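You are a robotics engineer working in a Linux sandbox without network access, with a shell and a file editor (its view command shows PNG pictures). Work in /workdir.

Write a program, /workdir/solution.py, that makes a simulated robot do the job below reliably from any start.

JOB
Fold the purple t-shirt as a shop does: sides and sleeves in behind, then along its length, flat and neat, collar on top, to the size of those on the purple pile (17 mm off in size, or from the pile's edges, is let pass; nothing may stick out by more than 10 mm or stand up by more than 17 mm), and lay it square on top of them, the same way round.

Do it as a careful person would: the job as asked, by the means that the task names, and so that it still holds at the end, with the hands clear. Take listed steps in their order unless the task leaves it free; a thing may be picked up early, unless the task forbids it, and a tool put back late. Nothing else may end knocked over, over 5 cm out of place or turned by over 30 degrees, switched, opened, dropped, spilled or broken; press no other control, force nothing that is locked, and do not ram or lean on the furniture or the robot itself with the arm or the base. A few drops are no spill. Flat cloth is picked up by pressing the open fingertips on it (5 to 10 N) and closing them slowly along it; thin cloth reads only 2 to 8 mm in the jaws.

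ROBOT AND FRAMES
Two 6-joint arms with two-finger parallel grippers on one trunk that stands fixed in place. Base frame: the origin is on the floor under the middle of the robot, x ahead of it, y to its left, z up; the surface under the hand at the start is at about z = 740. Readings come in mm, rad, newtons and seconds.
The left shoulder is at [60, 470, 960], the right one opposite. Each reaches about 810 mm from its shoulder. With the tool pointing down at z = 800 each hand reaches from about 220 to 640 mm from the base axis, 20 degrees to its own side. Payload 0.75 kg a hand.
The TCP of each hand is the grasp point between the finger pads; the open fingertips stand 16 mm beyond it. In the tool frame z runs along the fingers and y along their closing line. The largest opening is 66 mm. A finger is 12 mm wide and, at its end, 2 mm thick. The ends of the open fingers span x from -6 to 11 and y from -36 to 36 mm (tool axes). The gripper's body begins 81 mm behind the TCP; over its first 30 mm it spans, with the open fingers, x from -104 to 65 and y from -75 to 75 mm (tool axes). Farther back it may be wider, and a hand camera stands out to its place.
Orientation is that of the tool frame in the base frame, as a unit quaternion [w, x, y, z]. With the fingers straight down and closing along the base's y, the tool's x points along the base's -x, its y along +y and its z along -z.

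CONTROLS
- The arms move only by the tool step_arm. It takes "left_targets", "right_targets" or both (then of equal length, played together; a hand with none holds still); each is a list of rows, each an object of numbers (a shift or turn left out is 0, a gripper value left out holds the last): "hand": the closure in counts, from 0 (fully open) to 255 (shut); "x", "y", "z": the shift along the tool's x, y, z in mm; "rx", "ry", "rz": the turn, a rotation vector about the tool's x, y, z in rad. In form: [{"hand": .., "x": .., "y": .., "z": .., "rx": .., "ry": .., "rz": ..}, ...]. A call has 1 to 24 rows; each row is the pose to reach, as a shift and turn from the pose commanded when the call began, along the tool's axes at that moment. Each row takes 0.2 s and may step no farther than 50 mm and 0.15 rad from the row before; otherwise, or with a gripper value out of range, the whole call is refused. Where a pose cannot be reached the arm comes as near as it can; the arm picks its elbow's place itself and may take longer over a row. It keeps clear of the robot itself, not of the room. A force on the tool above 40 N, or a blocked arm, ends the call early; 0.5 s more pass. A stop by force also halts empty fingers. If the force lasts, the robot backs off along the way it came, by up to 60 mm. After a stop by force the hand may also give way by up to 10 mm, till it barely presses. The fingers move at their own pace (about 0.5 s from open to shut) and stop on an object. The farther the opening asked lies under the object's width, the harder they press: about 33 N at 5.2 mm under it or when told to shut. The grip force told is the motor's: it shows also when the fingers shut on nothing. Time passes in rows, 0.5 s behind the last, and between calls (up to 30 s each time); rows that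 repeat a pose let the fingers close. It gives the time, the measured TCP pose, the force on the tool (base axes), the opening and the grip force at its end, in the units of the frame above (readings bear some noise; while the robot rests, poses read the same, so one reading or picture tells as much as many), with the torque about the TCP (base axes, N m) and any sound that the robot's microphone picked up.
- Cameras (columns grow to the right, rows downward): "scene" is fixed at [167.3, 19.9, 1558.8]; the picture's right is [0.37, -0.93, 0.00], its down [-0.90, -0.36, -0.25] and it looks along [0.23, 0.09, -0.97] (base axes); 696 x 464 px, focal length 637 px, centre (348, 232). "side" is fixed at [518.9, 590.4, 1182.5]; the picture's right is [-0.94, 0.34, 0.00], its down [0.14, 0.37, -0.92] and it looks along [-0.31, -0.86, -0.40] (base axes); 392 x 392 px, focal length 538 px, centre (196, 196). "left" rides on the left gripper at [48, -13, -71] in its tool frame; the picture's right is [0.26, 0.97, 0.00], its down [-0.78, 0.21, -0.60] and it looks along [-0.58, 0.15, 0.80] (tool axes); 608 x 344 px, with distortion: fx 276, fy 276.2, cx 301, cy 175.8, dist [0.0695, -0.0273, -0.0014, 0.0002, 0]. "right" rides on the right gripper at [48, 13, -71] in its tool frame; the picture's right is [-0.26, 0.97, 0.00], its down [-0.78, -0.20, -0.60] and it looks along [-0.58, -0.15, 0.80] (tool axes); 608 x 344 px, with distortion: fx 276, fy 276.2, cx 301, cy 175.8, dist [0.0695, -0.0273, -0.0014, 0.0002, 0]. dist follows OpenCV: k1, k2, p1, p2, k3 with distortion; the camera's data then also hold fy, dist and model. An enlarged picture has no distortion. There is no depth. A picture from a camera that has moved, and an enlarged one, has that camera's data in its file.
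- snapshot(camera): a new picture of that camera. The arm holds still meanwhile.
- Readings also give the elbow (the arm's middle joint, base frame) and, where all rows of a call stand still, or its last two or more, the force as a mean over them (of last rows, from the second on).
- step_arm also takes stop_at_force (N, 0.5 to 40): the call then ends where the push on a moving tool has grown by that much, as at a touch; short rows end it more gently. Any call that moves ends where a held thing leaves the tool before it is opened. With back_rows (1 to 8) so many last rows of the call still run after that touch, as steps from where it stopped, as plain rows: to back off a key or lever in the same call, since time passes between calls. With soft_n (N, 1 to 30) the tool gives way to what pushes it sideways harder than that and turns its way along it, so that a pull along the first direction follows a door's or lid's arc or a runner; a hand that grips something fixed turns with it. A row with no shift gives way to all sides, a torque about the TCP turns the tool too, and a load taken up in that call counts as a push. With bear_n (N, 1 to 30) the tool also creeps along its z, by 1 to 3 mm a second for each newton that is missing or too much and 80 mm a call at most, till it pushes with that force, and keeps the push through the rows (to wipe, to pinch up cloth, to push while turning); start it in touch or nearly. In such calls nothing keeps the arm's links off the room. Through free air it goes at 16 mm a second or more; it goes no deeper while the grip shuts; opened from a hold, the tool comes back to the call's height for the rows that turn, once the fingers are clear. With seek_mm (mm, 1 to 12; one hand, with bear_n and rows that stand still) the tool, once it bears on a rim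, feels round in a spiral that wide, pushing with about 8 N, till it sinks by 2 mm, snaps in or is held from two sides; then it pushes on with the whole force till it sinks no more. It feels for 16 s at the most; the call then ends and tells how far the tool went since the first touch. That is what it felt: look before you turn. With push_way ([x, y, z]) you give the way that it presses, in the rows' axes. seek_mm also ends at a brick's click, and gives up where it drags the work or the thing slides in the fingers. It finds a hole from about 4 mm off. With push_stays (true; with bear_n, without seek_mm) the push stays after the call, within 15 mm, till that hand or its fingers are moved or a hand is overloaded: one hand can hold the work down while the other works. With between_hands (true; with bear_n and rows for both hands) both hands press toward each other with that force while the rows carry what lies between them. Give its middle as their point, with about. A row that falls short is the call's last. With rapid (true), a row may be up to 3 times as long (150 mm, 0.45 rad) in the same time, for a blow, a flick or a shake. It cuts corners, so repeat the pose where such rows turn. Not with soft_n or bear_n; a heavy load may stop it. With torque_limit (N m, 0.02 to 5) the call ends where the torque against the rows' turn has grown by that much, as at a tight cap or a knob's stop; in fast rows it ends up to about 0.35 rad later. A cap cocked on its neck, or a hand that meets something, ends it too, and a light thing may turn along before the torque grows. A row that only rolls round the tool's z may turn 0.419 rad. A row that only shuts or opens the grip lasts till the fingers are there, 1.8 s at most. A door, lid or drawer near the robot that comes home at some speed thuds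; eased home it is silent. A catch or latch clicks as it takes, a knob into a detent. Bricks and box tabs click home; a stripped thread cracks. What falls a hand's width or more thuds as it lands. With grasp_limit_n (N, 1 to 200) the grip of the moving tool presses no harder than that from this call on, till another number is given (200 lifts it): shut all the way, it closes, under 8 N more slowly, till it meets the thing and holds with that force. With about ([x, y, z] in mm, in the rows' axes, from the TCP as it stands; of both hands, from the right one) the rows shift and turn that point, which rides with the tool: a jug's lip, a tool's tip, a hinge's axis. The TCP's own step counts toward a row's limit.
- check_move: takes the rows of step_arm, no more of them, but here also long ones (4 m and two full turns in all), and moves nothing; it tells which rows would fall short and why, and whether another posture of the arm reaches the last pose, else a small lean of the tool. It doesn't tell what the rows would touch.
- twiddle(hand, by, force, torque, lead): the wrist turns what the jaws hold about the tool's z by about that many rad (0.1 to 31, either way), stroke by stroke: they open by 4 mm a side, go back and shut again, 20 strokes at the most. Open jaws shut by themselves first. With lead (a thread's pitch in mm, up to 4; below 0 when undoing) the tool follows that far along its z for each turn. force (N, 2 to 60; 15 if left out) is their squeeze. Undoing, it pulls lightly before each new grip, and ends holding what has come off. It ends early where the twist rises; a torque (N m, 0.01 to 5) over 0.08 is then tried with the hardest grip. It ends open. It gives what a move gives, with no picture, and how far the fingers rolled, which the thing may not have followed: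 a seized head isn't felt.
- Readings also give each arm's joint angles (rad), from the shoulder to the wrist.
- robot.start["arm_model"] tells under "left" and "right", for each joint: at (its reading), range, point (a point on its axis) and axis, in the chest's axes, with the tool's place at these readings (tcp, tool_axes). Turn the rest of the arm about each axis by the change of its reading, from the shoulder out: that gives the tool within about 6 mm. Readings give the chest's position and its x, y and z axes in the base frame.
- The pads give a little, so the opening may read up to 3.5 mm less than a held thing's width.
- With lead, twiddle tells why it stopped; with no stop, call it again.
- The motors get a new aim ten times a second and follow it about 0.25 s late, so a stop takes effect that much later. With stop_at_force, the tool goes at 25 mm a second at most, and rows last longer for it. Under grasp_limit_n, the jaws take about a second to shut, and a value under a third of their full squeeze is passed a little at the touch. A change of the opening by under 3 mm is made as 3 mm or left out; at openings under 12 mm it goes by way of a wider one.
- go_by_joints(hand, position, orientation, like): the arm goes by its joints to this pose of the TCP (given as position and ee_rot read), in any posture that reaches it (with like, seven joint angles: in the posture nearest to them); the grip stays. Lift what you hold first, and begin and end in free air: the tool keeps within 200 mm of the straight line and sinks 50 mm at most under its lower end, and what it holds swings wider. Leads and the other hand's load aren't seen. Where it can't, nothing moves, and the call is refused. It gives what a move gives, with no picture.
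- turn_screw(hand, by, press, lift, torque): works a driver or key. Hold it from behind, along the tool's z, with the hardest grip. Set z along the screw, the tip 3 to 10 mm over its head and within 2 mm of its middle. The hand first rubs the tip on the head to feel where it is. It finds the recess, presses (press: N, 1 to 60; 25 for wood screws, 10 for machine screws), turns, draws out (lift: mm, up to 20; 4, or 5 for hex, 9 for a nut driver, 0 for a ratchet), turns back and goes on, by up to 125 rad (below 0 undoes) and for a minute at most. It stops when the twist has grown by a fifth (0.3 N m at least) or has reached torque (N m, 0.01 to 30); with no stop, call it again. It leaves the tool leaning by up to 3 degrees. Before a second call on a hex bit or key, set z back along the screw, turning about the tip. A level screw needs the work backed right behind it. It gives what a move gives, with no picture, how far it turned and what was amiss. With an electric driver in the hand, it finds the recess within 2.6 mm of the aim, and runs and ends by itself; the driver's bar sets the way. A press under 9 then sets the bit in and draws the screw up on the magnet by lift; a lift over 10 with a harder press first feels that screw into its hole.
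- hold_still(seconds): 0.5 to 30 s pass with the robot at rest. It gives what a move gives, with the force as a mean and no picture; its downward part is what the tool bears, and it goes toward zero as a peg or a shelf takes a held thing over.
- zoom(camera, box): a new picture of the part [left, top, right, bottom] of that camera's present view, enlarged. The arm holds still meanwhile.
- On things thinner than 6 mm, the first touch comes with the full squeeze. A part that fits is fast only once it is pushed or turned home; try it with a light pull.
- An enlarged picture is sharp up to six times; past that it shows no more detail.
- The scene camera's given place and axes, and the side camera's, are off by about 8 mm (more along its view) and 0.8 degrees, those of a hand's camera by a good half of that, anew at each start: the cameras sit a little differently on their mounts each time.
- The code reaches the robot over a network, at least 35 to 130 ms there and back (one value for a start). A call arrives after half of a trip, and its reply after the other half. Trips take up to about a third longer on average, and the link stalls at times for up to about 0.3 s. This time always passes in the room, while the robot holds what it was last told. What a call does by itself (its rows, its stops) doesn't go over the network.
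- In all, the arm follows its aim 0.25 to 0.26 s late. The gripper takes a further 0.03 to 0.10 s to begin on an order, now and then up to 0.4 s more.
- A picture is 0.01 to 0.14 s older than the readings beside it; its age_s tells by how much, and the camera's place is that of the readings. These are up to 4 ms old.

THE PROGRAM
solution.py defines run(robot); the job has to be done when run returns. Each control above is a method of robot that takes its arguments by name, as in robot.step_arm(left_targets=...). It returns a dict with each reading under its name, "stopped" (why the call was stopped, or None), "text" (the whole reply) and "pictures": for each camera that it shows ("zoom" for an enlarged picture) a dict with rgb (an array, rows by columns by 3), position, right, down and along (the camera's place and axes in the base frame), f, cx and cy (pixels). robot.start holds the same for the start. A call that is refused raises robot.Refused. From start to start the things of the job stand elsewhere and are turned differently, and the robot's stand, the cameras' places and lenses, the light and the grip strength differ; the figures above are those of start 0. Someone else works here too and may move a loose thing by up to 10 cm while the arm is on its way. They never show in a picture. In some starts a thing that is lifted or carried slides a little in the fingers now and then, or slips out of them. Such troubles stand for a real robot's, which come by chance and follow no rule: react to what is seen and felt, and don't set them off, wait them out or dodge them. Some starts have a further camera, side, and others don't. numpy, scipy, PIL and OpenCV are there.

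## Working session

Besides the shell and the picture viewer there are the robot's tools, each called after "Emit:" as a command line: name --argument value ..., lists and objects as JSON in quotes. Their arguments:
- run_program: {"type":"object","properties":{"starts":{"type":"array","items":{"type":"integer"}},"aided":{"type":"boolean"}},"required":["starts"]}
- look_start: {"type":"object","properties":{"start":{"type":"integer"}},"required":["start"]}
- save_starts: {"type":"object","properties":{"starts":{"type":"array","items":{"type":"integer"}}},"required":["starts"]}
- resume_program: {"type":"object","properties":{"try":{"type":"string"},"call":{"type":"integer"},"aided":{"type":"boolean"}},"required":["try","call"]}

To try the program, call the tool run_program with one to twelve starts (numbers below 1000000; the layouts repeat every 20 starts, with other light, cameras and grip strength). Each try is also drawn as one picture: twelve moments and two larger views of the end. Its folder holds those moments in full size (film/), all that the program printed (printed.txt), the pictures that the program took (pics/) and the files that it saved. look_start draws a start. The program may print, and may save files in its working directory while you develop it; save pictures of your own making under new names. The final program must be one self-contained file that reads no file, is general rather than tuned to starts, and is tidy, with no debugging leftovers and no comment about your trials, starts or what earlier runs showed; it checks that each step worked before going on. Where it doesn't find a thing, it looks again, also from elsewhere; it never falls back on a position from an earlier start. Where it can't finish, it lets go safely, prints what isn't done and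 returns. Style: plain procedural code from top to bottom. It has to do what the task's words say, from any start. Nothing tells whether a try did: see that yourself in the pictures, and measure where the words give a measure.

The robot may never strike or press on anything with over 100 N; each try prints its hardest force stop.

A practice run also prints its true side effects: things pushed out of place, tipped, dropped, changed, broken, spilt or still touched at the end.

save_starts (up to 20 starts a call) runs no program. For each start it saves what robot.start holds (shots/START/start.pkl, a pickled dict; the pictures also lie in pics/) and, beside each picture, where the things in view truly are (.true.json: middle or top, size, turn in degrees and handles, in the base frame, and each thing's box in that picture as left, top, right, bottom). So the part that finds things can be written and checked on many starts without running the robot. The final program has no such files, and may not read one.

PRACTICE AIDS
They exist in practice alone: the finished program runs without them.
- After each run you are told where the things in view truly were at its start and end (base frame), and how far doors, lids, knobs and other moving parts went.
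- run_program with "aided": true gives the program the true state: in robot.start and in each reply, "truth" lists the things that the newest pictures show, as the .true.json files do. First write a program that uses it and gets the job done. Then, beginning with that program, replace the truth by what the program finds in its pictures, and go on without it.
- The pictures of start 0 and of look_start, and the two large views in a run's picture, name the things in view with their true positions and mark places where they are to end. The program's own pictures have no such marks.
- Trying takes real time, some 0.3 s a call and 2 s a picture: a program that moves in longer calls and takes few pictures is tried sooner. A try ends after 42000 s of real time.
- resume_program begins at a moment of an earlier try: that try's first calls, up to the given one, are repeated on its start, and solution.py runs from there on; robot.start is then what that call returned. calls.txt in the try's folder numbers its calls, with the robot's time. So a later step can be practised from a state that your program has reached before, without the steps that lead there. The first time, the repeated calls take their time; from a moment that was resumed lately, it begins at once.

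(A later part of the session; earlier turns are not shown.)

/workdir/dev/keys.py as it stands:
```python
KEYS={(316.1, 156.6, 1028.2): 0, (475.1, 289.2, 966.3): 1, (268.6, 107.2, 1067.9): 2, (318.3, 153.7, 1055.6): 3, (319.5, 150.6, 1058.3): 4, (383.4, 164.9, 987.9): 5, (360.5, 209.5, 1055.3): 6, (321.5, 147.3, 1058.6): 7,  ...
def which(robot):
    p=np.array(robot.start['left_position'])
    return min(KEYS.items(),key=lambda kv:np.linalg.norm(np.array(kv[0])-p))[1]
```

```bash
cd /workdir/dev; cat build.sh lib0.py lib1.py lib2.py
```

```text
#!/bin/bash
cd /workdir/dev
(cat lib0.py keys.py vis0.py; sed -n '2,/^if __name__/p' tips.py | head -n -1; cat "$@") > ../solution.py; python3 -m py_compile ../solution.py; date
import numpy as np, cv2, pickle, time
from scipy.spatial.transform import Rotation as Rot

HANDS=('left','right')
SH={'left':np.array([60.,470,960]),'right':np.array([60.,-470,960])}
CMD={}
LAST={}
LOG=[]
def q2R(q): return Rot.from_quat([q[1],q[2],q[3],q[0]]).as_matrix()
def pose(r,h): return np.array(r[h+'_position'],float), q2R(r[h+'_ee_rot'])
def init(robot):
    LAST.update(robot.start)
    for h in HANDS:
        p,R=pose(robot.start,h); CMD[h]=[p,R,0]
def ori(close_az=90., tilt=0., tilt_az=0.):
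    """closing line azimuth (deg), fingers leaning by tilt toward tilt_az"""
    R=Rot.from_euler('z',close_az-90,degrees=True).as_matrix()@np.diag([-1.,1,-1])
    a=np.radians(tilt_az)
    ax=np.array([np.sin(a),-np.cos(a),0])
    return Rot.from_rotvec(ax*np.radians(tilt)).as_matrix()@R
def note(r,tag=''):
    LAST.update(r)
    LOG.append((tag,{k:v for k,v in r.items()},{h:[np.copy(CMD[h][0]),np.copy(CMD[h][1]),CMD[h][2]] for h in HANDS}))
    return r
OUT=open("out.txt","w")
def log(*a): print(*a,file=OUT,flush=True)
def show(tag,hs=HANDS):
    r=LAST
    for h in hs:
        p,R=pose(r,h)
        e=Rot.from_matrix(R@CMD[h][1].T).as_rotvec()*57.3
        log(f"{tag:14s} t={r['time']:.1f} {h[0]} p={np.round(p,1)} err={np.round(p-CMD[h][0],1)} rot={np.round(e,1)} F={r[h+'_ft_force']} gap={r[h+'_finger_gap']} gf={r[h+'_gripper_force']} stop={r.get('stopped')}")
def play(robot,paths,tag='',**kw):
    n=len(next(iter(paths.values())))
    for i in range(0,n,24):
        a={}
        for h,path in paths.items():
            p0,R0,_=CMD[h]; rows=[]
            for p,R,g in path[i:i+24]:
                d=R0.T@(p-p0); w=Rot.from_matrix(R0.T@R).as_rotvec()
                rows.append(dict(hand=int(round(g)),x=float(d[0]),y=float(d[1]),z=float(d[2]),rx=float(w[0]),ry=float(w[1]),rz=float(w[2])))
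            a[h+'_targets']=rows
        r=robot.step_arm(**a,**kw)
        for h,path in paths.items():
            CMD[h]=list(path[min(i+23,n-1)])
        note(r,tag)
        if r['stopped']:
            print('STOPPED',tag,r['stopped']); log('STOPPED',tag,r['stopped'])
            for h in paths: CMD[h][:2]=pose(r,h)
            break
    return r
def legs(start,ways,step=40.,turn=0.13):
    """start: {h:(p,R,g)}, ways: list of {h:(p,R,g)}"""
    out={h:[] for h in start}; cur={h:list(v) for h,v in start.items()}
    for w in ways:
        n=1; tgt={}
        for h in cur:
            t=list(w.get(h,cur[h]))+[None]*2
            t=[cur[h][k] if t[k] is None else t[k] for k in range(3)]
            t[0]=np.array(t[0],float); tgt[h]=t
            n=max(n,np.linalg.norm(t[0]-cur[h][0])/w.get('step',step),Rot.from_matrix(cur[h][1].T@t[1]).magnitude()/turn,w.get('n',1))
        n=int(np.ceil(n))
        for h in cur:
            p0,R0,g0=cur[h]; p1,R1,g1=tgt[h]; rv=Rot.from_matrix(R0.T@R1).as_rotvec()
            for k in range(1,n+1):
                s=k/n; out[h].append((p0+s*(p1-p0),R0@Rot.from_rotvec(rv*s).as_matrix(),g0+s*(g1-g0)))
            cur[h]=tgt[h]
    return out
def go(robot,*ways,step=40.,tag='',**kw):
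    hs=[h for h in HANDS if any(h in w for w in ways)]
    return play(robot,legs({h:CMD[h] for h in hs},ways,step),tag,**kw)
def snap(robot,cam,tag=''):
    r=robot.snapshot(camera=cam); note(r,tag); return r['pictures'][cam]
def dump(name='log.pkl'):
    pickle.dump(LOG,open(name,'wb'))
def check(robot,h,p,R):
    p0,R0,g=CMD[h]; d=R0.T@(np.array(p,float)-p0); w=Rot.from_matrix(R0.T@R).as_rotvec()
    return robot.check_move(**{h+'_targets':[dict(hand=0.,x=float(d[0]),y=float(d[1]),z=float(d[2]),rx=float(w[0]),ry=float(w[1]),rz=float(w[2]))]})
def tip(p,R): return np.array(p,float)-16*R[:,2]
MOUNT={}
def calibrate(pics,h,r):
    sg=1 if h=='left' else -1
    uv=tip_corners([p['rgb'] for p in pics],h)
    Rc=pose(r,h)[1].T@axes(pics[-1])
    P=np.array([[5.8,-33.1*sg,16],[-3.8,-32.9*sg,16],[5.8,33.1*sg,16],[-3.8,32.9*sg,16]])
    s=least_squares(lambda c:(project(pics[-1],P,c,Rc)-uv).ravel(),[48,-13*sg,-71.],loss='soft_l1')
    MOUNT[h]=(s.x,Rc); log('mount',h,np.round(s.x,1),np.round(np.abs(s.fun).max(),1))
def campose(h):
    p,R=pose(LAST,h); return p+R@MOUNT[h][0],R@MOUNT[h][1]
def tippos(h):
    p,R=pose(LAST,h); return p+16*R[:,2]
def counts(w): return 255*(1-w/66.)
HALF=np.array([(200,166.5),(470,166.5),(456,202),(546,252),(578,200),(606,150),(634,85),(650.5,51),(642,38),(636,0)],float)
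YC=19.7
POLY=np.vstack([HALF,(HALF[::-1]*[1,-1])[1:]])+[0,YC]
def sd(P,V):
    A=V; B=np.roll(V,-1,0); e=B-A
    t=np.clip(((P[:,None]-A)*e).sum(-1)/(e*e).sum(-1),0,1)
    d=P[:,None]-(A+t[...,None]*e); dd=np.linalg.norm(d,axis=-1); k=dd.argmin(1); i=np.arange(len(P))
    s=np.sign(e[k,0]*d[i,k,1]-e[k,1]*d[i,k,0]); return dd[i,k]*s
def local_offset(robot,h,E,poly=POLY):
    pic=snap(robot,h,'hover'); c,ok=edgepts(pic['rgb'])
    G=ground(pic,c[ok],742,*campose(h))[:,:2]
    G=G[np.linalg.norm(G-E,axis=1)<60]
    if len(G)<10: log('no edge'); return np.zeros(2)
    G=G[::max(1,len(G)//60)]
    s=least_squares(lambda t:np.r_[sd(G-t,poly),t/2],[0,0],loss='soft_l1')
    log('offset',h,np.round(s.x,1),len(G),np.round(np.median(np.abs(s.fun)),1)); return s.x
def T(p,R,g=None): return (np.array(p,float)-16*R[:,2],R,g)
def settle(robot,targets,n=2,tol=1.5):
    for i in range(n):
        e={h:np.array(t,float)-tippos(h) for h,t in targets.items()}
        if max(np.linalg.norm(v[:2]) for v in e.values())<tol and max(abs(v[2]) for v in e.values())<3: break
        go(robot,{h:(CMD[h][0]+e[h],) for h in e},tag='settle')
def survey0(robot):
    init(robot); pics={h:[robot.start['pictures'][h]] for h in HANDS}
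    go(robot,{'left':([300,330,1000],ori()),'right':([300,-300,1000],ori())})
    snap(robot,'scene','clear')
    for h in HANDS: pics[h].append(snap(robot,h,'view'))
    go(robot,{'left':([520,330,880],ori()),'right':([440,-190,830],ori())})
    for h in HANDS: pics[h].append(snap(robot,h,'view'))
    go(robot,{'left':([300,230,830],ori()),'right':([300,-200,830],ori())})
    for h in HANDS: pics[h].append(snap(robot,h,'view')); calibrate(pics[h],h,LAST)
def shots(robot,tag,cams=('scene','side')):
    for c in cams: snap(robot,c,tag)
    t=[t for t in LAST.get('truth',[]) if t['name']=='purple t-shirt']
    if t: log(tag,{k:t[0][k] for k in ('own_corners','neck','top_z') if k in t[0]})
def unit(az): return np.array([np.cos(np.radians(az)),np.sin(np.radians(az))])
def pinch(robot,specs,rows=3,poly=POLY):
    """specs {h:dict(E,az,d,w,R)}: E edge point, az outward closing direction"""
    for h,s in specs.items():
        s['c']=np.array(s['E'],float)+unit(s['az'])*(s['w']/2-s['d'])
    go(robot,{h:T([*s['c'],810],s['R'],counts(s['w'])) for h,s in specs.items()},{h:T([*s['c'],756],s['R']) for h,s in specs.items()})
    for h,s in specs.items():
        s['off']=local_offset(robot,h,np.array(s['E'],float),poly); s['c']=s['c']+s['off']
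    settle(robot,{h:[*s['c'],752] for h,s in specs.items()}); show('hover',specs)
    for h in specs: snap(robot,h,'hover2')
    go(robot,{**{h:(CMD[h][0]-[0,0,tippos(h)[2]-740+s.get('press',8)],) for h,s in specs.items()},'n':2}); show('press',specs)
    for h in specs: snap(robot,h,'press')
    go(robot,{**{h:(CMD[h][0]-np.r_[unit(s['az'])*s.get('keep',1)*(s['w']/2-2),0],None,255) for h,s in specs.items()},'n':rows},{'n':1}); show('closed',specs)
    for h,s in specs.items():
        snap(robot,h,'closed'); s['p0']=s['c']-unit(s['az'])*s.get('keep',1)*(s['w']/2-2)
def arc(robot,specs,n=10,tag='arc'):
    for part in ((1,n//2),(n//2+1,n)):
        ways=[]
        for k in range(part[0],part[1]+1):
            w={}
            for h,s in specs.items():
                a=np.pi*k/n; u=(1-np.cos(a))/2; p=s['p0']+(s['p1']-s['p0'])*u
                d=np.linalg.norm(s['p1']-s['p0'])/2
                R=s['R']@Rot.from_rotvec(Rot.from_matrix(s['R'].T@s['R1']).as_rotvec()*k/n).as_matrix()
                z=742+s.get('h',0.75)*d*np.sin(a)+(s.get('z1',750)-742)*k/n+(8 if k<=n*0.6 else 0)
                w[h]=T([*p,z],R)
            ways.append(w)
        go(robot,*ways,step=25,tag=tag); show(tag,specs); shots(robot,tag,('scene','side',*specs))
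def release(robot,specs):
    w1={};w2={}
    for h,s in specs.items():
        d=s['p1']-s['p0']; d=d/np.linalg.norm(d)
        w1[h]=(CMD[h][0]+np.r_[d*6,5],None,counts(30)); w2[h]=(CMD[h][0]+np.r_[d*s.get('out',20),60],None)
    go(robot,{**w1,'n':3},{**w2,'n':4}); show('released',specs); shots(robot,'released',('scene','side',*specs))
def shirt():
    return [t for t in LAST['truth'] if t['name']=='purple t-shirt'][0]
def find_corner(robot,h,E,az,z=742):
    pic=snap(robot,h,'hover'); c,ok=edgepts(pic['rgb'])
    G=ground(pic,c[ok],z,*campose(h))[:,:2]
    G=G[np.linalg.norm(G-E,axis=1)<45]
    if len(G)<10: log('no corner'); return np.array(E,float)
    s=G@unit(az); C=G[s>s.max()-2].mean(0)
    log('corner',h,np.round(C,1),'off',np.round(C-E,1)); return C
def stiff(h,p): return 0.9*(560/np.linalg.norm(np.array(p[:2])-SH[h][:2]))**2
def pinch2(robot,specs):
    for h,s in specs.items():
        s['E']=np.array(s['E'],float); s['c']=s['E']+unit(s['az'])*(s['w']/2-s['d'])
    go(robot,{h:T([*s['c'],max(810,tippos(h)[2]-60)],s['R'],0) for h,s in specs.items()},{h:T([*s['c'],s.get('zh',768)],s['R']) for h,s in specs.items()})
    for h,s in specs.items():
        s['off']=(find_corner(robot,h,s['E'],s.get('caz',s['az']),s.get('zc',742))-s['E']) if s.get('corner',True) else s['measure'](robot,h,s)
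        s['c']=s['c']+s['off']
    go(robot,{**{h:T([*s['c'],s.get('zh',768)-14],s['R'],counts(s['w'])) for h,s in specs.items()},'n':3}); show('hover',specs)
    w={}
    for h,s in specs.items():
        e=s['c']-tippos(h)[:2]; p=CMD[h][0]+np.r_[e,0]; p[2]=741-s.get('F',11)/stiff(h,p)-16*s['R'][2,2]; w[h]=(p,)
    go(robot,{**w,'n':3}); show('press',specs)
    w={h:(CMD[h][0]-[0,0,(10-LAST[h+'_ft_force'][2])/stiff(h,CMD[h][0])],) for h in specs if LAST[h+'_ft_force'][2]<7}
    if w: go(robot,w); show('press2',w)
    for h in specs: snap(robot,h,'press')
    go(robot,{**{h:(CMD[h][0]-np.r_[unit(s['az'])*(s['w']/2-2),0],None,255) for h,s in specs.items()},'n':3},{'n':1}); show('closed',specs)
    for h,s in specs.items():
        snap(robot,h,'closed'); s['p0']=tippos(h)[:2]
def slerp(A,B,u): return A@Rot.from_rotvec(Rot.from_matrix(A.T@B).as_rotvec()*u).as_matrix()
def arc2(robot,specs,n=12,tag='arc',step=30):
    ways=[]
    for k in range(1,n+1):
        w={}
        for h,s in specs.items():
            a=np.pi*k/n; u=(1-np.cos(a))/2; p=s['p0']+(s['p1']-s['p0'])*u
            d=np.linalg.norm(s['p1']-s['p0'])/2
            z=min(s.get('h',0.7)*d*np.sin(a),8+1.3*2*d*u)
            z+=746+(s.get('z1',752)-746)*u
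            w[h]=T([*p,z],slerp(s['R'],s['R1'],u))
        ways.append(w)
    go(robot,*ways,step=step,tag=tag); show(tag,specs); shots(robot,tag,('scene','side',*specs))
def release2(robot,specs):
    w1={};w2={}
    for h,s in specs.items():
        d=s['p1']-s['p0']; d=d/np.linalg.norm(d)
        w1[h]=(CMD[h][0]+np.r_[d*s.get('in',8),3],None,counts(s.get('wr',26))); w2[h]=(CMD[h][0]+np.r_[d*s.get('out',25),70],None)
    go(robot,{**w1,'n':2},{**w2,'n':3}); show('released',specs); shots(robot,'released',('scene','side',*specs))
def mir(R,sg):
    if sg>0: return R
    M=np.diag([1.,-1,1]); return M@R@M
def sleeve_fold(robot,h,second,d=22,hh=0.7,half=90):
    sg=1 if h=='left' else -1; oc=shirt()['own_corners']
    E=np.array(oc[2 if sg>0 else 3][:2]); az=100 if second else 75
    s=dict(E=E,az=az*sg,d=d,w=d+10,R=mir(ori(az),sg),R1=mir(ori(85,38,-22),sg),h=hh,z1=754)
    pinch2(robot,{h:s})
    m=np.array([546,252])-unit(75)*d
    s['p1']=np.array([m[0],YC+sg*(2*half-m[1])])+s['off']*0.5
    arc2(robot,{h:s}); release2(robot,{h:s})
def hem_fold(robot,h,second,d=22,hh=0.7,half=90,endtilt=25):
    sg=1 if h=='left' else -1; oc=shirt()['own_corners']
    E=np.array(oc[1 if sg>0 else 0][:2]); az=100 if second else 118
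    R1=Rot.from_euler('x',endtilt,degrees=True).as_matrix()@ori(80,28,180)
    s=dict(E=E,az=az*sg,caz=(100 if second else 135)*sg,d=d,w=d+10,R=mir(ori(az,15 if second else 30,az+90),sg),R1=mir(R1,sg),h=hh)
    pinch2(robot,{h:s})
    m=np.array([200,166.5])-unit(135 if second else 118)*d
    s['p1']=np.array([m[0],YC+sg*(2*half-m[1])])+s['off']*0.5
    arc2(robot,{h:s},n=8,step=25); release2(robot,{h:s})
```

```bash
cd /workdir/dev; cat lib3.py lib4.py e6.py e8.py
```

```text
NOM=np.array([(200,-166.5),(200,166.5),(546,252),(546,-252),(634,0)])
def rot2(a): a=np.radians(a); return np.array([[np.cos(a),-np.sin(a)],[np.sin(a),np.cos(a)]])
def frame(idx=(0,1,2,3,4)):
    t=shirt(); W=np.array([c[:2] for c in t['own_corners']]+[t['neck'][:2]])[list(idx)]; N=NOM[list(idx)]
    a,b=N-N.mean(0),W-W.mean(0)
    ang=np.degrees(np.arctan2((a[:,0]*b[:,1]-a[:,1]*b[:,0]).sum(),(a*b).sum()))
    o=W.mean(0)-rot2(ang)@N.mean(0); log('frame',np.round(o,1),round(ang,1),np.round(np.abs(W-(N@rot2(ang).T+o)).max(),1))
    return (lambda x,y:o+rot2(ang)@[x,y]),ang
def wrist(h,p,R): return np.linalg.norm(np.array(p,float)-216*R[:,2]-SH[h])
def reach(h,p,close_az,mix=0.5,lim=590,t0=0):
    """least tilt that reaches fingertip point p"""
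    d=np.array(p[:2])-SH[h][:2]; rad=np.degrees(np.arctan2(d[1],d[0]))
    per=(close_az-90-rad+90)%180-90
    for t in range(t0,60):
        R=ori(close_az,t,rad+per*mix)
        if wrist(h,p,R)<lim: break
    return R
def edge_measure(robot,h,s):
    pic=snap(robot,h,'hover'); c,ok=edgepts(pic['rgb'])
    G=ground(pic,c[ok],s.get('zc',742),*campose(h))[:,:2]-s['E']; n=unit(s['naz'])
    k=(np.abs(G@n)<30)&(np.abs(G@[-n[1],n[0]])<30)
    if k.sum()<10: log('no edge'); return np.zeros(2)
    o=np.median(G[k]@n); log('edge',h,round(o,1)); return o*n
def fold(robot,specs,n=12,tag='arc',step=30):
    ways=[]
    for k in range(1,n+1):
        w={}
        for h,s in specs.items():
            a=np.pi*k/n; u=(1-np.cos(a))/2; p=s['p0']+(s['p1']-s['p0'])*u
            if 'bow' in s: p=p+np.array([np.interp(u,*s['bow']),0])
            d=np.linalg.norm(s['p1']-s['p0'])/2
            z=min(s.get('h',0.7)*d*np.sin(a),8+s.get('slope',1.3)*2*d*u)
            z+=746+(s.get('z1',752)-746)*u
            w[h]=T([*p,z],slerp(s['R'],s['R1'],u))
        ways.append(w)
    go(robot,*ways[:n//2],step=step,tag=tag); shots(robot,'mid')
    go(robot,*ways[n//2:],step=step,tag=tag); show(tag,specs); shots(robot,tag,('scene','side',*specs))
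def press_on(robot,pts,F=7,g=0,z=744):
    go(robot,{h:T([*p,800],R,g) for h,(p,R) in pts.items()},{h:T([*p,760],R) for h,(p,R) in pts.items()})
    go(robot,{**{h:T([*p,z-(F+3)/stiff(h,p)],R) for h,(p,R) in pts.items()},'n':3}); show('pressed',pts)
def lift(robot,hs,dz=70): go(robot,{h:(CMD[h][0]+[0,0,dz],) for h in hs})
HOME={'left':([300,330,950],ori()),'right':([260,-300,950],ori())}
def home(robot,hs=HANDS): go(robot,{h:HOME[h] for h in hs})
def sleeve_spec(h,W,ang,half=90,d=18,hh=0.7,lower=False,az=None):
    sg=1 if h=='left' else -1
    c=np.array([456,202.] if lower else [546,252.]); az=az or (150 if lower else 75)
    E=W(c[0],sg*c[1]); m=c-unit(az)*d
    p1=W(m[0],sg*(2*half-m[1])); a0=sg*az+ang
    a1=sg*(180-az if lower else 85)+ang
    if sg<0: a0+=180; a1+=180
    return dict(E=E,az=sg*az+ang,d=d,w=d+10,R=reach(h,[*E,742],a0,mix=1),R1=reach(h,[*p1,752],a1),h=hh,z1=754,t1=p1)
def aim(specs):
    for s in specs.values(): s['p1']=s['t1']+s['off']*0.5
DRY=False
EXP={'o':np.array([0,19.7])}
def frame2(idx):
    if DRY: o=EXP['o'].copy(); return (lambda x,y:o+[x,y]),0.
    W,a=frame(idx); EXP['o']=W(431,0)-[431,0]; return W,a
def lean(h,p,close_az,tilt_az=None,t0=0,lim=571):
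    """least tilt toward tilt_az that reaches fingertip point p"""
    d=np.array(p[:2])-SH[h][:2]
    if tilt_az is None: tilt_az=np.degrees(np.arctan2(d[1],d[0]))
    for t in range(t0,50):
        R=ori(close_az,t,tilt_az)
        if wrist(h,p,R)<lim: break
    return R
def caz(az):
    return (az+0)%180
def slide(robot,h,p,d):
    az=caz(np.degrees(np.arctan2(d[1],d[0]))); p=np.array(p); q=p+d
    rad=np.degrees(np.arctan2(*(q-SH[h][:2])[::-1])); 
    far=max((p,q),key=lambda a:np.linalg.norm(a-SH[h][:2]))
    if np.linalg.norm(far-SH[h][:2])>565: az=caz(rad+90)
    R=lean(h,[*far,735],az,rad)
    press_on(robot,{h:(p,R)},F=5)
    u=d/np.linalg.norm(d); t0=tippos(h)[:2]
    go(robot,{h:(CMD[h][0]+np.r_[d+u*9,0],)},step=22); show('slid',[h]); log('moved',np.round(tippos(h)[:2]-t0),'wanted',np.round(d))
    go(robot,{h:(CMD[h][0]+np.r_[-u*9,30],)},{h:(CMD[h][0]+np.r_[-u*20,90],)}); EXP['o']=EXP['o']+d
def cmeasure(robot,h,s):
    if DRY: return np.zeros(2)
    return find_corner(robot,h,s['C'],s['caz'],s.get('zc',742))-s['C']
def pinch3(robot,specs,pat='ramp'):
    for h,s in specs.items():
        s['E']=np.array(s['E'],float); s['c']=s['E']+unit(s['az'])*(s['w']/2-s['d']); s.setdefault('C',s['E']); s.setdefault('caz',s['az'])
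    zh={h:s.get('zh',768) for h,s in specs.items()}
    go(robot,{h:T([*s['c'],815],s['R'],0) for h,s in specs.items()},{h:T([*s['c'],zh[h]],s['R']) for h,s in specs.items()})
    for h,s in specs.items():
        s['off']=s.get('measure',cmeasure)(robot,h,s); s['c']=s['c']+s['off']
    go(robot,{**{h:T([*s['c'],zh[h]-12],s['R'],counts(s['w'])) for h,s in specs.items()},'n':3}); show('hover',specs)
    w={}
    for h,s in specs.items():
        e=s['c']-tippos(h)[:2]; p=CMD[h][0]+np.r_[e,0]; p[2]=741-s.get('F',11)/stiff(h,p)-16*s['R'][2,2]+s.get('dz',0); w[h]=(p,)
    go(robot,{**w,'n':3}); show('press',specs)
    w={h:(CMD[h][0]-[0,0,(10-LAST[h+'_ft_force'][2])/stiff(h,CMD[h][0])],) for h in specs if LAST[h+'_ft_force'][2]<7}
    if w: go(robot,w); show('press2',w)
    for h in specs: snap(robot,h,'press')
    w={h:(CMD[h][0]-np.r_[unit(s['az'])*s.get('keep',1)*(s['w']/2-2),0],None,255) for h,s in specs.items()}
    if pat=='ramp': go(robot,{**w,'n':3},{'n':1})
    else:
        for h in specs: CMD[h][2]=255
        if pat=='limit': go(robot,{**w,'n':4},{'n':2},grasp_limit_n=30)
        else: go(robot,{**w,'n':2},{'n':2})
    show('closed',specs)
    for h,s in specs.items():
        snap(robot,h,'closed'); s['p0']=tippos(h)[:2]
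def let_go(robot,specs):
    w1={};w2={}
    for h,s in specs.items():
        d=s['dir']; p=CMD[h][0]+16*CMD[h][1][:,2]; R=CMD[h][1]
        w1[h]=T(p+np.r_[d*s.get('in',6),3],R,counts(s.get('wr',24))); q=p+np.r_[d*s.get('out',14),65]
        for k in range(30):
            if wrist(h,q,R)<574: break
            q[:2]+=(SH[h][:2]-q[:2])/np.linalg.norm(SH[h][:2]-q[:2])
        w2[h]=T(q,R)
    go(robot,{**w1,'n':2},{**w2,'n':3}); show('released',specs); shots(robot,'released',('scene','side',*specs))
def side(robot,sg,idx,cuff=0,d=18,yc=38,hh=0.75,half=91,hold=0):
    own,cross=HANDS if sg>0 else HANDS[::-1]; M=np.array([1,sg])
    W,ang=frame2(idx); dl=np.array([234,85*sg])-W(200,166.5*sg)
    if sg*dl[1]<-8 or dl[0]>8:
        u=dl/np.linalg.norm(dl); first=len(idx)==5
        slide(robot,cross,W(435,0)+u*(135 if first else 55),dl); home(robot); shots(robot,'slid'); W,ang=frame2(idx)
    a=sg*ang; oc=shirt()['own_corners']
    hem=dict(E=W(200,166.5*sg),az=sg*(118+a),caz=sg*(135+a),d=18,w=28,R=mir(ori(118+a),sg),h=0.85)
    if not DRY: hem['E']=np.array(oc[1 if sg>0 else 0][:2])
    c=np.array([546,252.])+cuff*np.array([-90,-50])/103; az=105 if cuff else 75
    sl=dict(E=W(*(c*M)),C=W(546,252*sg),caz=sg*(75+a),az=sg*(az+a),d=d,w=d+10,h=hh,z1=754)
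    if not DRY: e=np.array(oc[2 if sg>0 else 3][:2])-sl['C']; sl['E']=sl['E']+e; sl['C']=sl['C']+e
    sl['R']=mir(lean('left',[*(sl['E']*M),730],az+a,az+a-90),sg)
    sp={cross:hem,own:sl}; pinch3(robot,sp)
    mh=np.array([200,166.5])-unit(118)*16; ms=c-unit(az)*(d-2); o=np.array([34.,yc])
    for h,s,m in ((cross,hem,mh),(own,sl,ms)):
        s['q0']=(o+m)*M+s['off']*0.7; s['p1']=(o+[m[0],2*half-m[1]])*M+s['off']*0.7; s['dir']=np.array([0,-sg])
    hem['Rq']=mir(lean('right',[*(hem['q0']*M),750],92,86),sg); sl['Rq']=mir(lean('left',[*(sl['q0']*M),750],az,az-90),sg)
    hem['R1']=mir(lean('right',[*(hem['p1']*M),750],82,88,t0=25),sg); sl['R1']=mir(lean('left',[*(sl['p1']*M),754],75 if cuff else 85,-32,t0=15),sg)
    go(robot,{h:T([*s['p0'],750],s['R']) for h,s in sp.items()},{h:T([*s['q0'],750],s['Rq']) for h,s in sp.items()},step=28); show('dragged'); shots(robot,'dragged')
    for s in sp.values(): s['p0']=s['q0']; s['R']=s['Rq']
    EXP['o']=o*M; fold(robot,sp)
    if hold:
        go(robot,{h:(CMD[h][0]-[0,0,9+7/stiff(h,CMD[h][0])],) for h in sp},{h:(CMD[h][0]+[0,sg*(hold+9),-9-7/stiff(h,CMD[h][0])],) for h in sp},{h:(CMD[h][0]+[0,sg*hold,0],) for h in sp},step=15); show('held'); EXP['o']=EXP['o']+[0,sg*hold]
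    let_go(robot,sp); home(robot); shots(robot,'side%d'%sg)
def length(robot,kind,H=170,d=22,half=93):
    if DRY: c=EXP['o']+[200,0]; neck=c+[434,0]
    else:
        t=shirt(); neck=np.array(t['neck'][:2]); c=np.mean([q[:2] for q in t['own_corners'][:2]],0)
    dl=np.array([255+434,0])-neck; u=dl/np.linalg.norm(dl)
    slide(robot,'right',neck-[200,0]+u*60,dl); home(robot); shots(robot,'slid')
    if DRY: c=EXP['o']+[200,0]; neck=c+[434,0]
    else:
        t=shirt(); neck=np.array(t['neck'][:2]); c=np.mean([q[:2] for q in t['own_corners'][:2]],0)
    sp={}
    for h,sg in (('left',1),('right',-1)):
        C=np.array([neck[0]-434,c[1]+sg*half])
        if kind==1: s=dict(E=C-[0,22*sg],az=180,R=mir(ori(180,14,-90),sg),R1=mir(ori(180,25,-75),sg))
        else: s=dict(E=C,az=sg*145,R=mir(ori(145,10,235),sg),R1=mir(ori(190,25,-75),sg))
        s.update(C=C,caz=sg*135,zc=746,d=d+(6 if kind==2 else 0),zh=780,dz=2,dir=np.array([1,0.]),out=22); s['w']=s['d']+10; sp[h]=s
    pinch3(robot,sp)
    x0=np.mean([s['p0'][0] for s in sp.values()])
    go(robot,{h:T([*s['p0'],760],s['R']) for h,s in sp.items()},{h:T([*s['p0'],742+H],slerp(s['R'],s['R1'],0.4)) for h,s in sp.items()},step=28); show('up'); shots(robot,'up',('scene','side','left'))
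    nx=neck[0]-90 if DRY else shirt()['neck'][0]; ins=(d-2) if kind==1 else (d+4)*0.82
    x1=nx+6-ins; ways=[]
    for k in range(1,9):
        a=np.pi/2*k/8; w={}
        for h,s in sp.items():
            p=[x0+(x1-x0)*np.sin(a)**1.3+s['p0'][0]-x0,s['p0'][1],768+(H-26)*np.cos(a)**0.9]
            R1=mir(lean('left',[x1+30,abs(s['p0'][1]),768],180 if kind==1 else 190,-60,t0=20),1 if h=='left' else -1)
            w[h]=T(p,slerp(slerp(s['R'],s['R1'],0.4),R1,min(1,k/6)))
        ways.append(w)
    go(robot,*ways[:4],step=28); shots(robot,'Lmid'); go(robot,*ways[4:],step=28); show('laid'); shots(robot,'laid',('scene','side','left','right'))
    for s in sp.values(): s['wr']=30
    let_go(robot,sp); home(robot); shots(robot,'end')
def run(robot):
    v=which(robot); survey0(robot); shots(robot,'start',('scene',))
    cuff,d,yc,hold,hh,kind,H={0:(0,18,38,0,.75,1,170),1:(0,14,72,0,.75,2,170),6:(30,14,38,40,.75,1,140),7:(50,14,38,0,.75,2,140),16:(30,18,72,0,.75,1,200),3:(0,14,55,23,.75,2,200),9:(50,18,72,0,.75,1,170),10:(0,18,72,0,.88,2,170)}[v]
    try:
        side(robot,-1,(0,1,2,3,4),cuff,d,yc,hh,hold=hold)
        side(robot,1,(1,2,4),cuff,d,45,hh)
        length(robot,kind,H)
    finally: dump()
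def trial(robot,sg,az,e,d,pat,keep,tilt):
    own,cross=HANDS if sg>0 else HANDS[::-1]; M=np.array([1,sg])
    W,ang=frame2((0,1,2,3,4)); dl=np.array([234,(85-3*tilt)*sg])-W(200,166.5*sg)
    if sg*dl[1]<-8 or dl[0]>8:
        u=dl/np.linalg.norm(dl); slide(robot,cross,W(435,0)+u*135,dl); go(robot,{'left':([330,200,860],ori()),'right':([330,-200,860],ori())}); shots(robot,'slid',('scene',)); W,ang=frame2((0,1,2,3,4))
    a=sg*ang; oc=shirt()['own_corners']; C=W(200,166.5*sg) if DRY else np.array(oc[1 if sg>0 else 0][:2])
    hem=dict(C=C,E=C+unit(ang)*e,az=sg*(az+a),caz=sg*(135+a),d=d,w=d+10,R=mir(ori(az+a,tilt,az+a+180),sg),keep=keep)
    S=W(546,252*sg) if DRY else np.array(oc[2 if sg>0 else 3][:2])
    sl=dict(E=S,az=sg*(75+a),d=14,w=24,keep=keep); sl['R']=mir(lean('left',[*(S*M),730],75+a,a-15),sg)
    sp={cross:hem,own:sl}; pinch3(robot,sp,pat); g=lambda:' '.join(f"{LAST[h+'_finger_gap']}/{LAST[h+'_gripper_force']:.0f}" for h in sp); o=g()
    dl=np.array([0,sg*145.]); hq=hem['p0']+dl; hq[1]=sg*min(sg*hq[1],222); dl=hq-hem['p0']
    Rq=mir(lean('right',[*(hq*M),750],92,86),sg)
    go(robot,{h:T([*s['p0'],752],s['R']) for h,s in sp.items()},{cross:T([*hq,752],Rq),own:T([*(sl['p0']+dl),752],sl['R'])},step=28); show('dragged'); shots(robot,'dragged',('scene',cross))
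    print(sg,(az,e,d,pat,keep,tilt),o,'->',g()); EXP['o']=EXP['o']+dl
    for s in sp.values(): s['dir']=np.array([0,sg*0.3]); s['out']=0
    let_go(robot,sp); go(robot,{'left':([330,200,860],ori()),'right':([330,-200,860],ori())}); shots(robot,'after',('scene',))
def run(robot):
    v=which(robot); survey0(robot); shots(robot,'start',('scene',))
    P={0:(135,0,22,'ramp',1,0),1:(135,0,28,'limit',0,0),2:(118,0,26,'ramp',1,0),3:(118,0,26,'limit',0,0),4:(100,14,20,'ramp',0,0),5:(100,14,26,'limit',1,0),6:(90,22,20,'limit',0,0),7:(90,22,26,'jump',0,0),
       8:(125,-3,22,'limit',0.5,0),9:(118,-4,22,'jump',0,0),10:(118,0,22,'ramp',1,5),11:(110,8,24,'jump',0.5,0)}[v]
    try:
        trial(robot,-1,*P); trial(robot,1,*P)
    finally: dump()
```

```bash
cd /workdir/dev; cat keys.py vis0.py tips.py look.py mont.py dry.py; cat ../shots/0/*.true.json 2>/dev/null | head -50; ls ../shots/0 ../shots/0/pics; ls ../runs/008_start1 ../runs/008_start1/film; nproc; free -g
```

```text
KEYS={(316.1, 156.6, 1028.2): 0, (475.1, 289.2, 966.3): 1, (268.6, 107.2, 1067.9): 2, (318.3, 153.7, 1055.6): 3, (319.5, 150.6, 1058.3): 4, (383.4, 164.9, 987.9): 5, (360.5, 209.5, 1055.3): 6, (321.5, 147.3, 1058.6): 7, (426.0, 252.8, 989.7): 8, (406.1, 202.1, 974.8): 9, (385.8, 157.0, 966.9): 10, (379.5, 172.8, 997.5): 11, (363.7, 204.2, 1036.5): 12, (383.8, 162.7, 968.2): 13, (358.1, 215.0, 1008.0): 14, (378.6, 174.0, 985.0): 15, (400.5, 237.7, 1040.2): 16, (301.9, 183.0, 1073.9): 17, (364.9, 202.7, 1033.1): 18, (266.2, 112.8, 1074.3): 19}
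def which(robot):
    p=np.array(robot.start['left_position'])
    return min(KEYS.items(),key=lambda kv:np.linalg.norm(np.array(kv[0])-p))[1]
import numpy as np, cv2, pickle
from scipy.spatial.transform import Rotation as Rot
from scipy.optimize import least_squares
def axes(pic): 
    M=np.array([pic['right'],pic['down'],pic['along']],float).T
    u,_,v=np.linalg.svd(M); return u@v
def K(pic): return np.array([[pic['f'],0,pic['cx']],[0,pic.get('fy',pic['f']),pic['cy']],[0,0,1.]])
def D(pic): return np.array(pic.get('dist',np.zeros(5)),float)
def rays(pic,uv):
    n=cv2.undistortPoints(np.array(uv,float).reshape(-1,1,2),K(pic),D(pic)).reshape(-1,2)
    return np.c_[n,np.ones(len(n))]
def ground(pic,uv,z,C=None,R=None):
    C=np.array(pic['position']) if C is None else C; R=axes(pic) if R is None else R
    d=rays(pic,uv)@R.T
    return C+d*((z-C[2])/d[:,2])[:,None]
def project(pic,P,C=None,R=None):
    C=np.array(pic['position']) if C is None else C; R=axes(pic) if R is None else R
    c=(np.array(P,float).reshape(-1,3)-C)@R
    return cv2.projectPoints(c,np.zeros(3),np.zeros(3),K(pic),D(pic))[0].reshape(-1,2)
def masks(rgb):
    f=cv2.GaussianBlur(rgb,(0,0),0.8).astype(np.float32)+4
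    r,g,b=f[...,0],f[...,1],f[...,2]
    pur=(np.log(b/g)>0.17)&(np.log(r/g)>-0.0)&(b>45)
    wood=(np.log(r/b)>0.15)&(np.log(g/b)>0.08)&(r>70)
    return pur,wood
def edgepts(rgb):
    pur,wood=masks(rgb)
    pur=cv2.morphologyEx(pur.astype(np.uint8),cv2.MORPH_OPEN,np.ones((3,3)))
    cs,_=cv2.findContours(pur,cv2.RETR_EXTERNAL,cv2.CHAIN_APPROX_NONE)
    c=max(cs,key=cv2.contourArea).reshape(-1,2)
    near=cv2.dilate(wood.astype(np.uint8),np.ones((7,7)))
    h,w=pur.shape
    ok=(near[c[:,1],c[:,0]]>0)&(c[:,0]>2)&(c[:,1]>2)&(c[:,0]<w-3)&(c[:,1]<h-3)
    return c,ok
from vis0 import *
def tip_corners(rgbs,h):
    v=np.max([cv2.GaussianBlur(a,(0,0),0.8).max(2) for a in rgbs],0).astype(np.float32)
    flip=h=='right'
    if flip: v=v[:,::-1]
    out=[]
    for (x0,x1,y0,y1),dirs in (((130,260,50,170),((1,-1),(1,0.27))),((340,470,100,230),((-0.15,-1),(-1,-0.17)))):
        w=cv2.resize(v[y0:y1,x0:x1],None,fx=4,fy=4,interpolation=cv2.INTER_CUBIC)
        dark=np.percentile(w,8); lit=np.percentile(w,75)
        m=(w<dark+0.5*(lit-dark)).astype(np.uint8)
        m=cv2.morphologyEx(m,cv2.MORPH_OPEN,np.ones((5,5)))
        n,lab,st,_=cv2.connectedComponentsWithStats(m)
        yy,xx=np.nonzero(lab==1+np.argmax(st[1:,4]))
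        for d in dirs:
            s=(xx*d[0]+yy*d[1])/np.hypot(*d); k=s>s.max()-1.5
            out.append([x0+(xx[k].mean()-1.5)/4,y0+(yy[k].mean()-1.5)/4])
    out=np.array(out)
    if flip: out[:,0]=v.shape[1]-1-out[:,0]
    return out
if __name__=='__main__':
  for h,sg in (('left',1),('right',-1)):
    A=[]
    for s in range(20):
        st=pickle.load(open(f'../shots/{s}/start.pkl','rb'))
        pic=st['pictures'][h]; Rt=Rot.from_quat(np.roll(st[h+'_ee_rot'],-1)).as_matrix()
        uv=tip_corners([pic['rgb']],h)
        G=ground(pic,uv,16,np.array([48,-13*sg,-71.]),Rt.T@axes(pic))[:,:2]*[1,sg]
        A.append(G.ravel())
    A=np.array(A); print(h,np.round(np.median(A,0),1),np.round(A.std(0),1))
    c=A.reshape(-1,4,2); sc=66/((c[:,2:,1].mean(1)-c[:,:2,1].mean(1)))
    N=(c-c.mean(1,keepdims=True))*sc[:,None,None]
    print(np.round(N.reshape(-1,8),1)[:8]); print(np.round(np.median(N,0).ravel(),2), np.round(np.median(c.mean(1),0),1), np.median(sc))
from vis0 import *
from mont import mont
import sys,glob,os
def top(pic,x0=170,x1=690,y0=-280,y1=320,s=0.75,z=745,C=None,R=None):
    xs=np.arange(x1,x0,-1/s); ys=np.arange(y1,y0,-1/s)
    Y,X=np.meshgrid(ys,xs); P=np.c_[X.ravel(),Y.ravel(),np.full(X.size,z)]
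    C=np.array(pic['position']) if C is None else C; R=axes(pic) if R is None else R
    c=(P-C)@R; n=c[:,:2]/np.maximum(c[:,2:],1); r2=(n*n).sum(1,keepdims=True); d=D(pic)
    n=n*(1+d[0]*np.minimum(r2,2)+d[1]*np.minimum(r2,2)**2)
    uv=(n*pic['f']+[pic['cx'],pic['cy']]).reshape(*X.shape,2).astype(np.float32)
    return np.ascontiguousarray(cv2.remap(pic['rgb'],uv[...,0],uv[...,1],cv2.INTER_CUBIC)[:,:,::-1])
def load(run,s): return pickle.load(open(glob.glob(f'/workdir/runs/{run:03d}_*{s}/log.pkl' if isinstance(s,str) else f'/workdir/runs/{run:03d}_start{s}/log.pkl')[0],'rb'))
def pics(L,tag,cam): return [r['pictures'][cam] for t,r,c in L if t==tag and cam in r.get('pictures',{})]
def lab(im,t):
    im=np.ascontiguousarray(im); cv2.putText(im,str(t),(4,18),0,0.6,(0,255,255),2); return im
def bgr(p): return np.ascontiguousarray(p['rgb'][:,:,::-1])
def bright(im): return np.clip(im*(215/np.percentile(im.max(2),90)),0,255).astype(np.uint8)
import sys,cv2,numpy as np,os
def mont(files,out,w=600,cols=3):
    ims=[]
    for f in files:
        im=cv2.imread(f) if isinstance(f,str) else f
        s=w/im.shape[1]; im=cv2.resize(im,None,fx=s,fy=s,interpolation=cv2.INTER_AREA if s<1 else cv2.INTER_CUBIC)
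        if isinstance(f,str): cv2.putText(im,os.path.basename(f)[:-4],(4,16),0,0.55,(0,255,255),1)
        ims.append(im)
    rows=[]
    for i in range(0,len(ims),cols):
        r=ims[i:i+cols]; h=max(a.shape[0] for a in r)
        R=np.zeros((h,w*cols,3),np.uint8)
        for k,a in enumerate(r): R[:a.shape[0],k*w:k*w+a.shape[1]]=a[:,:w]
        rows.append(R)
    cv2.imwrite(out,np.vstack(rows))
if __name__=='__main__':
    mont(sys.argv[3:],'/workdir/pics/m.png',int(sys.argv[1]),int(sys.argv[2]))
import sys,pickle,numpy as np,os,copy
from scipy.spatial.transform import Rotation as Rot
from scipy.optimize import least_squares
class Fake:
    class Refused(Exception): pass
    def __init__(s,n):
        s.start=pickle.load(open(f'/workdir/shots/{n}/start.pkl','rb')); s.t=0; s.calls=0
        import json,glob
        s.start['truth']=json.load(open(glob.glob(f'/workdir/shots/{n}/pics/*scene*.true.json')[0]))['things']
        s.q={h:np.array(s.start[h+'_joint angles']) for h in ('left','right')}
        s.P={h:(np.array(s.start[h+'_position']),Rot.from_quat(np.roll(s.start[h+'_ee_rot'],-1)).as_matrix()) for h in s.q}
        s.g={h:0 for h in s.q}; s.dry=True
    def fk(s,h,q):
        m=s.start['arm_model'][h]; p=np.array(m['tcp'],float); R=np.array(m['tool_axes']).T
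        for j in range(6,-1,-1):
            if j==2: continue
            a=np.array(m['axis'][j]); Q=Rot.from_rotvec(a/np.linalg.norm(a)*(q[j]-m['at'][j])).as_matrix(); c=np.array(m['point'][j])
            p=c+Q@(p-c); R=Q@R
        return p+[0,0,960],R
    def ik(s,h,p,R):
        lim=np.array(s.start['arm_model'][h]['range']); lim[2]=[-1e-3,1e-3]
        def f(q):
            a,B=s.fk(h,q); return np.r_[a-p,200*Rot.from_matrix(B@R.T).as_rotvec(),0.3*(q-s.q[h])]
        r=least_squares(f,np.clip(s.q[h],lim[:,0]+1e-6,lim[:,1]-1e-6),bounds=lim.T,xtol=1e-5,ftol=1e-5)
        s.q[h]=r.x; return np.linalg.norm(r.fun[:6]),np.delete(np.minimum(r.x-lim[:,0],lim[:,1]-r.x),2).min()
    def read(s):
        r={'time':s.t,'stopped':None,'text':'','truth':s.start['truth']}
        for h,(p,R) in s.P.items():
            p=p.copy(); p[2]=max(p[2],741-16*R[2,2])
            r.update({h+'_position':list(p),h+'_ee_rot':list(np.roll(Rot.from_matrix(R).as_quat(),1)),h+'_ft_force':[0,0,10 if p[2]<760 else 0],h+'_finger_gap':max(2.5,66*(1-s.g[h]/255)),h+'_gripper_force':20,h+'_joint angles':list(s.q[h])})
        return r
    def step_arm(s,left_targets=None,right_targets=None,**k):
        s.calls+=1; import traceback; who='>'.join(f.name for f in traceback.extract_stack()[2:-3])
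        for h,rows in (('left',left_targets),('right',right_targets)):
            if not rows: continue
            p0,R0=s.P[h]; worst=[0,9,0,9,999]; pp,Rp=p0,R0
            for w in rows:
                p=p0+R0@[w['x'],w['y'],w['z']]; R=R0@Rot.from_rotvec([w['rx'],w['ry'],w['rz']]).as_matrix(); s.g[h]=w['hand']
                if np.linalg.norm(p-pp)>50 or Rot.from_matrix(Rp.T@R).magnitude()>0.15: print('  ROW TOO LONG',who,h)
                pp,Rp=p,R
                e,m=s.ik(h,p,R); d=np.linalg.norm(p-200*R[:,2]-[60,470 if h=='left' else -470,960])
                pz=p.copy(); pz[2]=max(p[2],741-16*R[2,2])
                B=pz+np.array([[60,(-3 if h=="left" else 3),-65],[60,(-23 if h=="left" else 23),-65],[22,75,-81],[22,-75,-81],[-22,75,-81],[-22,-75,-81],[-104,22,-95],[-104,-22,-95]])@R.T
                slab=np.maximum(B[:,0]-180,B[:,2]-833).min()
                worst=[max(worst[0],e),min(worst[1],m),max(worst[2],d),min(worst[3],abs(s.q[h][5])),min(worst[4],slab,B[:,2].min()-742)]
            s.P[h]=(p,R)
            if worst[0]>3 or worst[1]<0.04 or worst[2]>582 or worst[3]<0.25 or worst[4]<-3: print(f'  call {s.calls} {who} {h} to {np.round(p+16*R[:,2])} err {worst[0]:.0f} jmargin {worst[1]:.2f} wrist {worst[2]:.0f} q6 {worst[3]:.2f} clear {worst[4]:.0f}')
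        s.t+=0.5+0.2*len(left_targets or right_targets); return s.read()
    def snapshot(s,camera): return {'pictures':{camera:s.start['pictures'].get(camera,s.start['pictures']['scene'])},'truth':s.start['truth']}
    def check_move(s,**k): return {'text':'dry'}
if __name__=='__main__':
    os.makedirs('/tmp/dry',exist_ok=True); os.chdir('/tmp/dry')
    for n in sys.argv[1:]:
        g={}; exec(compile(open('/workdir/solution.py').read(),'sol','exec'),g); g['DRY']=True
        f=Fake(int(n)); print('start',n); g['run'](f); print(' time',round(f.t),'calls',f.calls)
../shots/0:
pics
start.pkl

../shots/0/pics:
000_left.json
000_left.png
000_left.true.json
000_right.json
000_right.png
000_right.true.json
000_scene.json
000_scene.png
000_scene.true.json
000_side.json
000_side.png
000_side.true.json
../runs/008_start1:
calls.txt
film
film.png
log.pkl
out.txt
pics
printed.txt
solution.py

../runs/008_start1/film:
00_0s.png
01_6s.png
02_20s.png
03_27s.png
04_35s.png
05_44s.png
06_56s.png
07_61s.png
08_73s.png
09_82s.png
10_89s.png
11_93s.png
2
               total        used        free      shared  buff/cache   available
Mem:               3           0           3           0           0           3
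Swap:              0           0           0
```

View /workdir/start0/pics/000_scene.png

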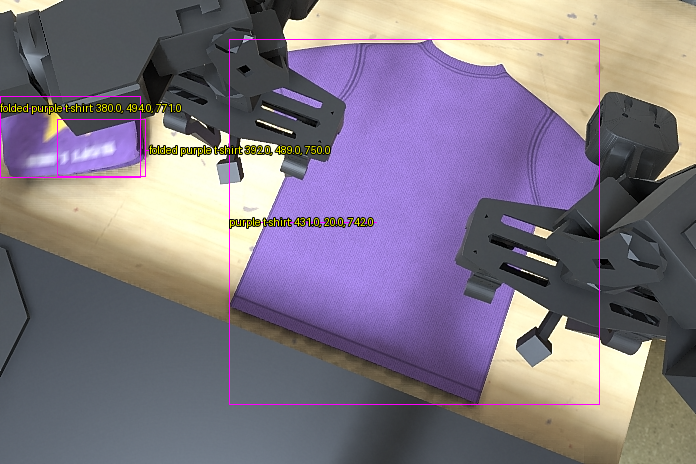

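View /workdir/runs/008_start1/film.png

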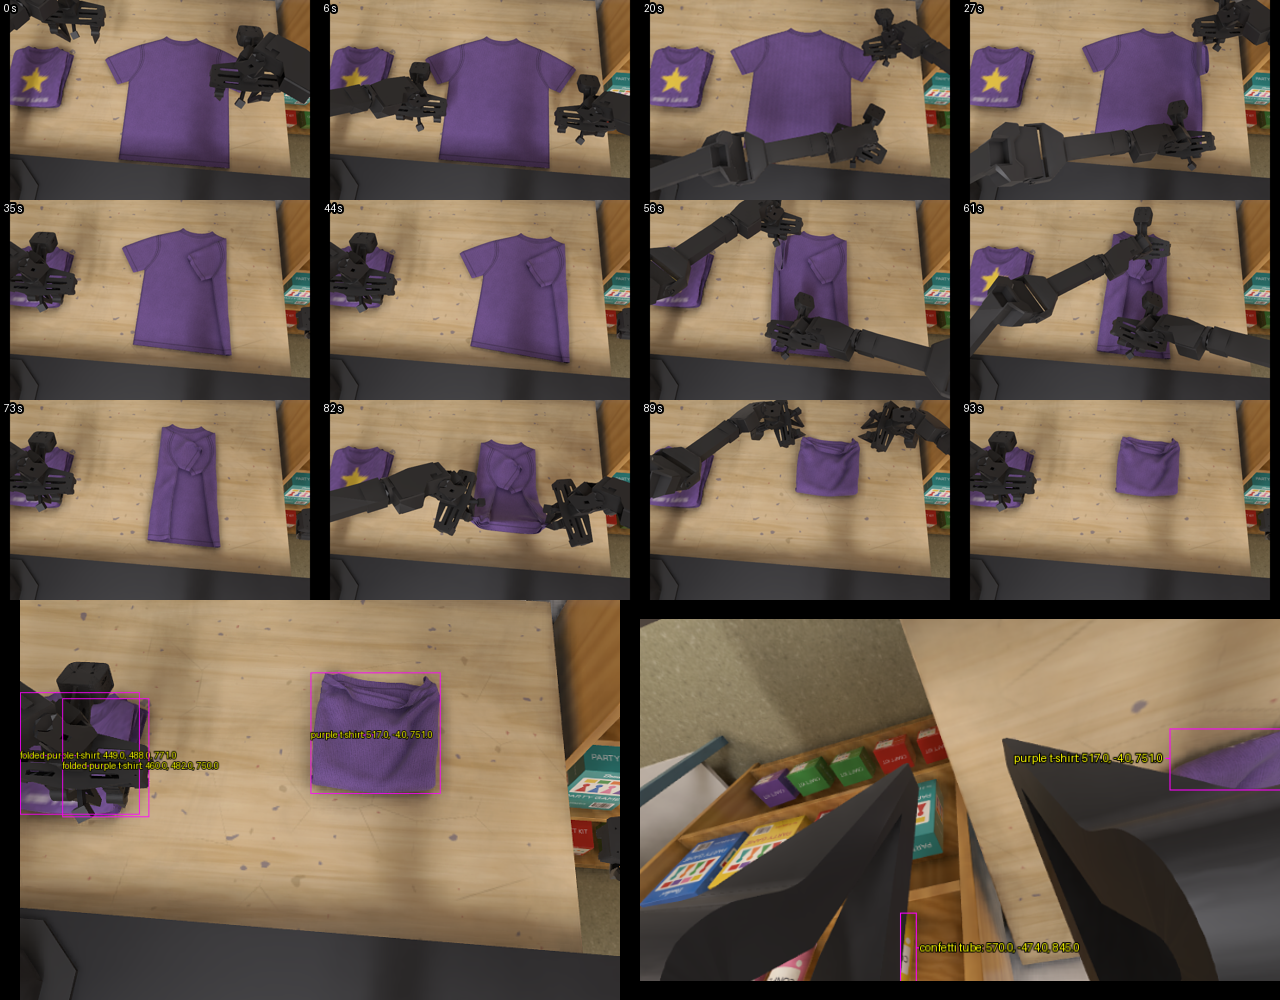

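```bash
cd /workdir; cat shots/0/pics/000_scene.true.json; cat runs/008_start1/printed.txt | tail -20; cat runs/008_start1/calls.txt | head -70
```

```text
{"time_s": 0.0, "things": [{"name": "purple t-shirt", "centre": [431.0, 20.0, 742.0], "corners": [[546.0, 272.0, 743.0], [200.0, 186.0, 742.0], [200.0, -147.0, 742.0], [546.0, -232.0, 743.0]], "top_z": 748.0, "own_corners": [[200.0, -147.0, 742.0], [200.0, 186.0, 742.0], [546.0, 272.0, 743.0], [546.0, -232.0, 743.0]], "lies_open": 1.0, "neck": [634.0, 20.0, 742.0], "box": [229, 39, 599, 404]}, {"name": "folded purple t-shirt", "centre": [380.0, 494.0, 771.0], "size": [189.0, 229.0, 21.0], "yaw": -59.0, "tilt": 0, "foot_top_z": [761.0, 782.0], "box": [0, 96, 140, 177]}, {"name": "folded purple t-shirt", "centre": [392.0, 489.0, 750.0], "size": [189.0, 229.0, 21.0], "yaw": -62.0, "tilt": 0, "foot_top_z": [738.0, 762.0], "box": [57, 119, 145, 176]}]}STOPPED  stopped in row 9 (left hand): the held thing left the tool; the commanded pose is now the measured one
1 1.6 s step_arm
2 1.6 s snapshot
3 1.7 s snapshot
4 1.8 s snapshot
5 3.8 s step_arm
6 3.8 s snapshot
7 3.9 s snapshot
8 5.8 s step_arm
9 5.9 s snapshot
10 6.0 s snapshot
11 6.1 s snapshot
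12 8.1 s step_arm
13 9.2 s step_arm
14 10.6 s step_arm
15 11.8 s step_arm
16 14.0 s step_arm
17 14.0 s snapshot
18 14.1 s snapshot
19 17.3 s step_arm
20 17.3 s snapshot
21 17.4 s snapshot
22 18.6 s step_arm
23 19.8 s step_arm
24 19.9 s snapshot
25 20.0 s snapshot
26 21.3 s step_arm
27 21.4 s snapshot
28 21.5 s snapshot
29 24.3 s step_arm
30 24.4 s snapshot
31 24.4 s snapshot
32 27.2 s step_arm
33 27.3 s snapshot
34 27.4 s snapshot
35 30.1 s step_arm
36 30.2 s snapshot
37 30.2 s snapshot
38 30.3 s snapshot
39 30.4 s snapshot
40 32.1 s step_arm
41 32.2 s snapshot
42 32.3 s snapshot
43 32.4 s snapshot
44 32.4 s snapshot
45 35.2 s step_arm
46 35.3 s snapshot
47 35.4 s snapshot
48 38.1 s step_arm
49 39.3 s step_arm
50 40.6 s step_arm
51 41.8 s step_arm
52 43.8 s step_arm
53 43.9 s snapshot
54 43.9 s snapshot
55 47.1 s step_arm
56 47.2 s snapshot
57 47.2 s snapshot
58 48.6 s step_arm
59 49.8 s step_arm
60 49.9 s snapshot
61 49.9 s snapshot
62 51.3 s step_arm
63 51.4 s snapshot
64 51.5 s snapshot
65 53.5 s step_arm
66 53.6 s snapshot
67 53.6 s snapshot
68 56.2 s step_arm
69 56.3 s snapshot
70 56.4 s snapshot
```

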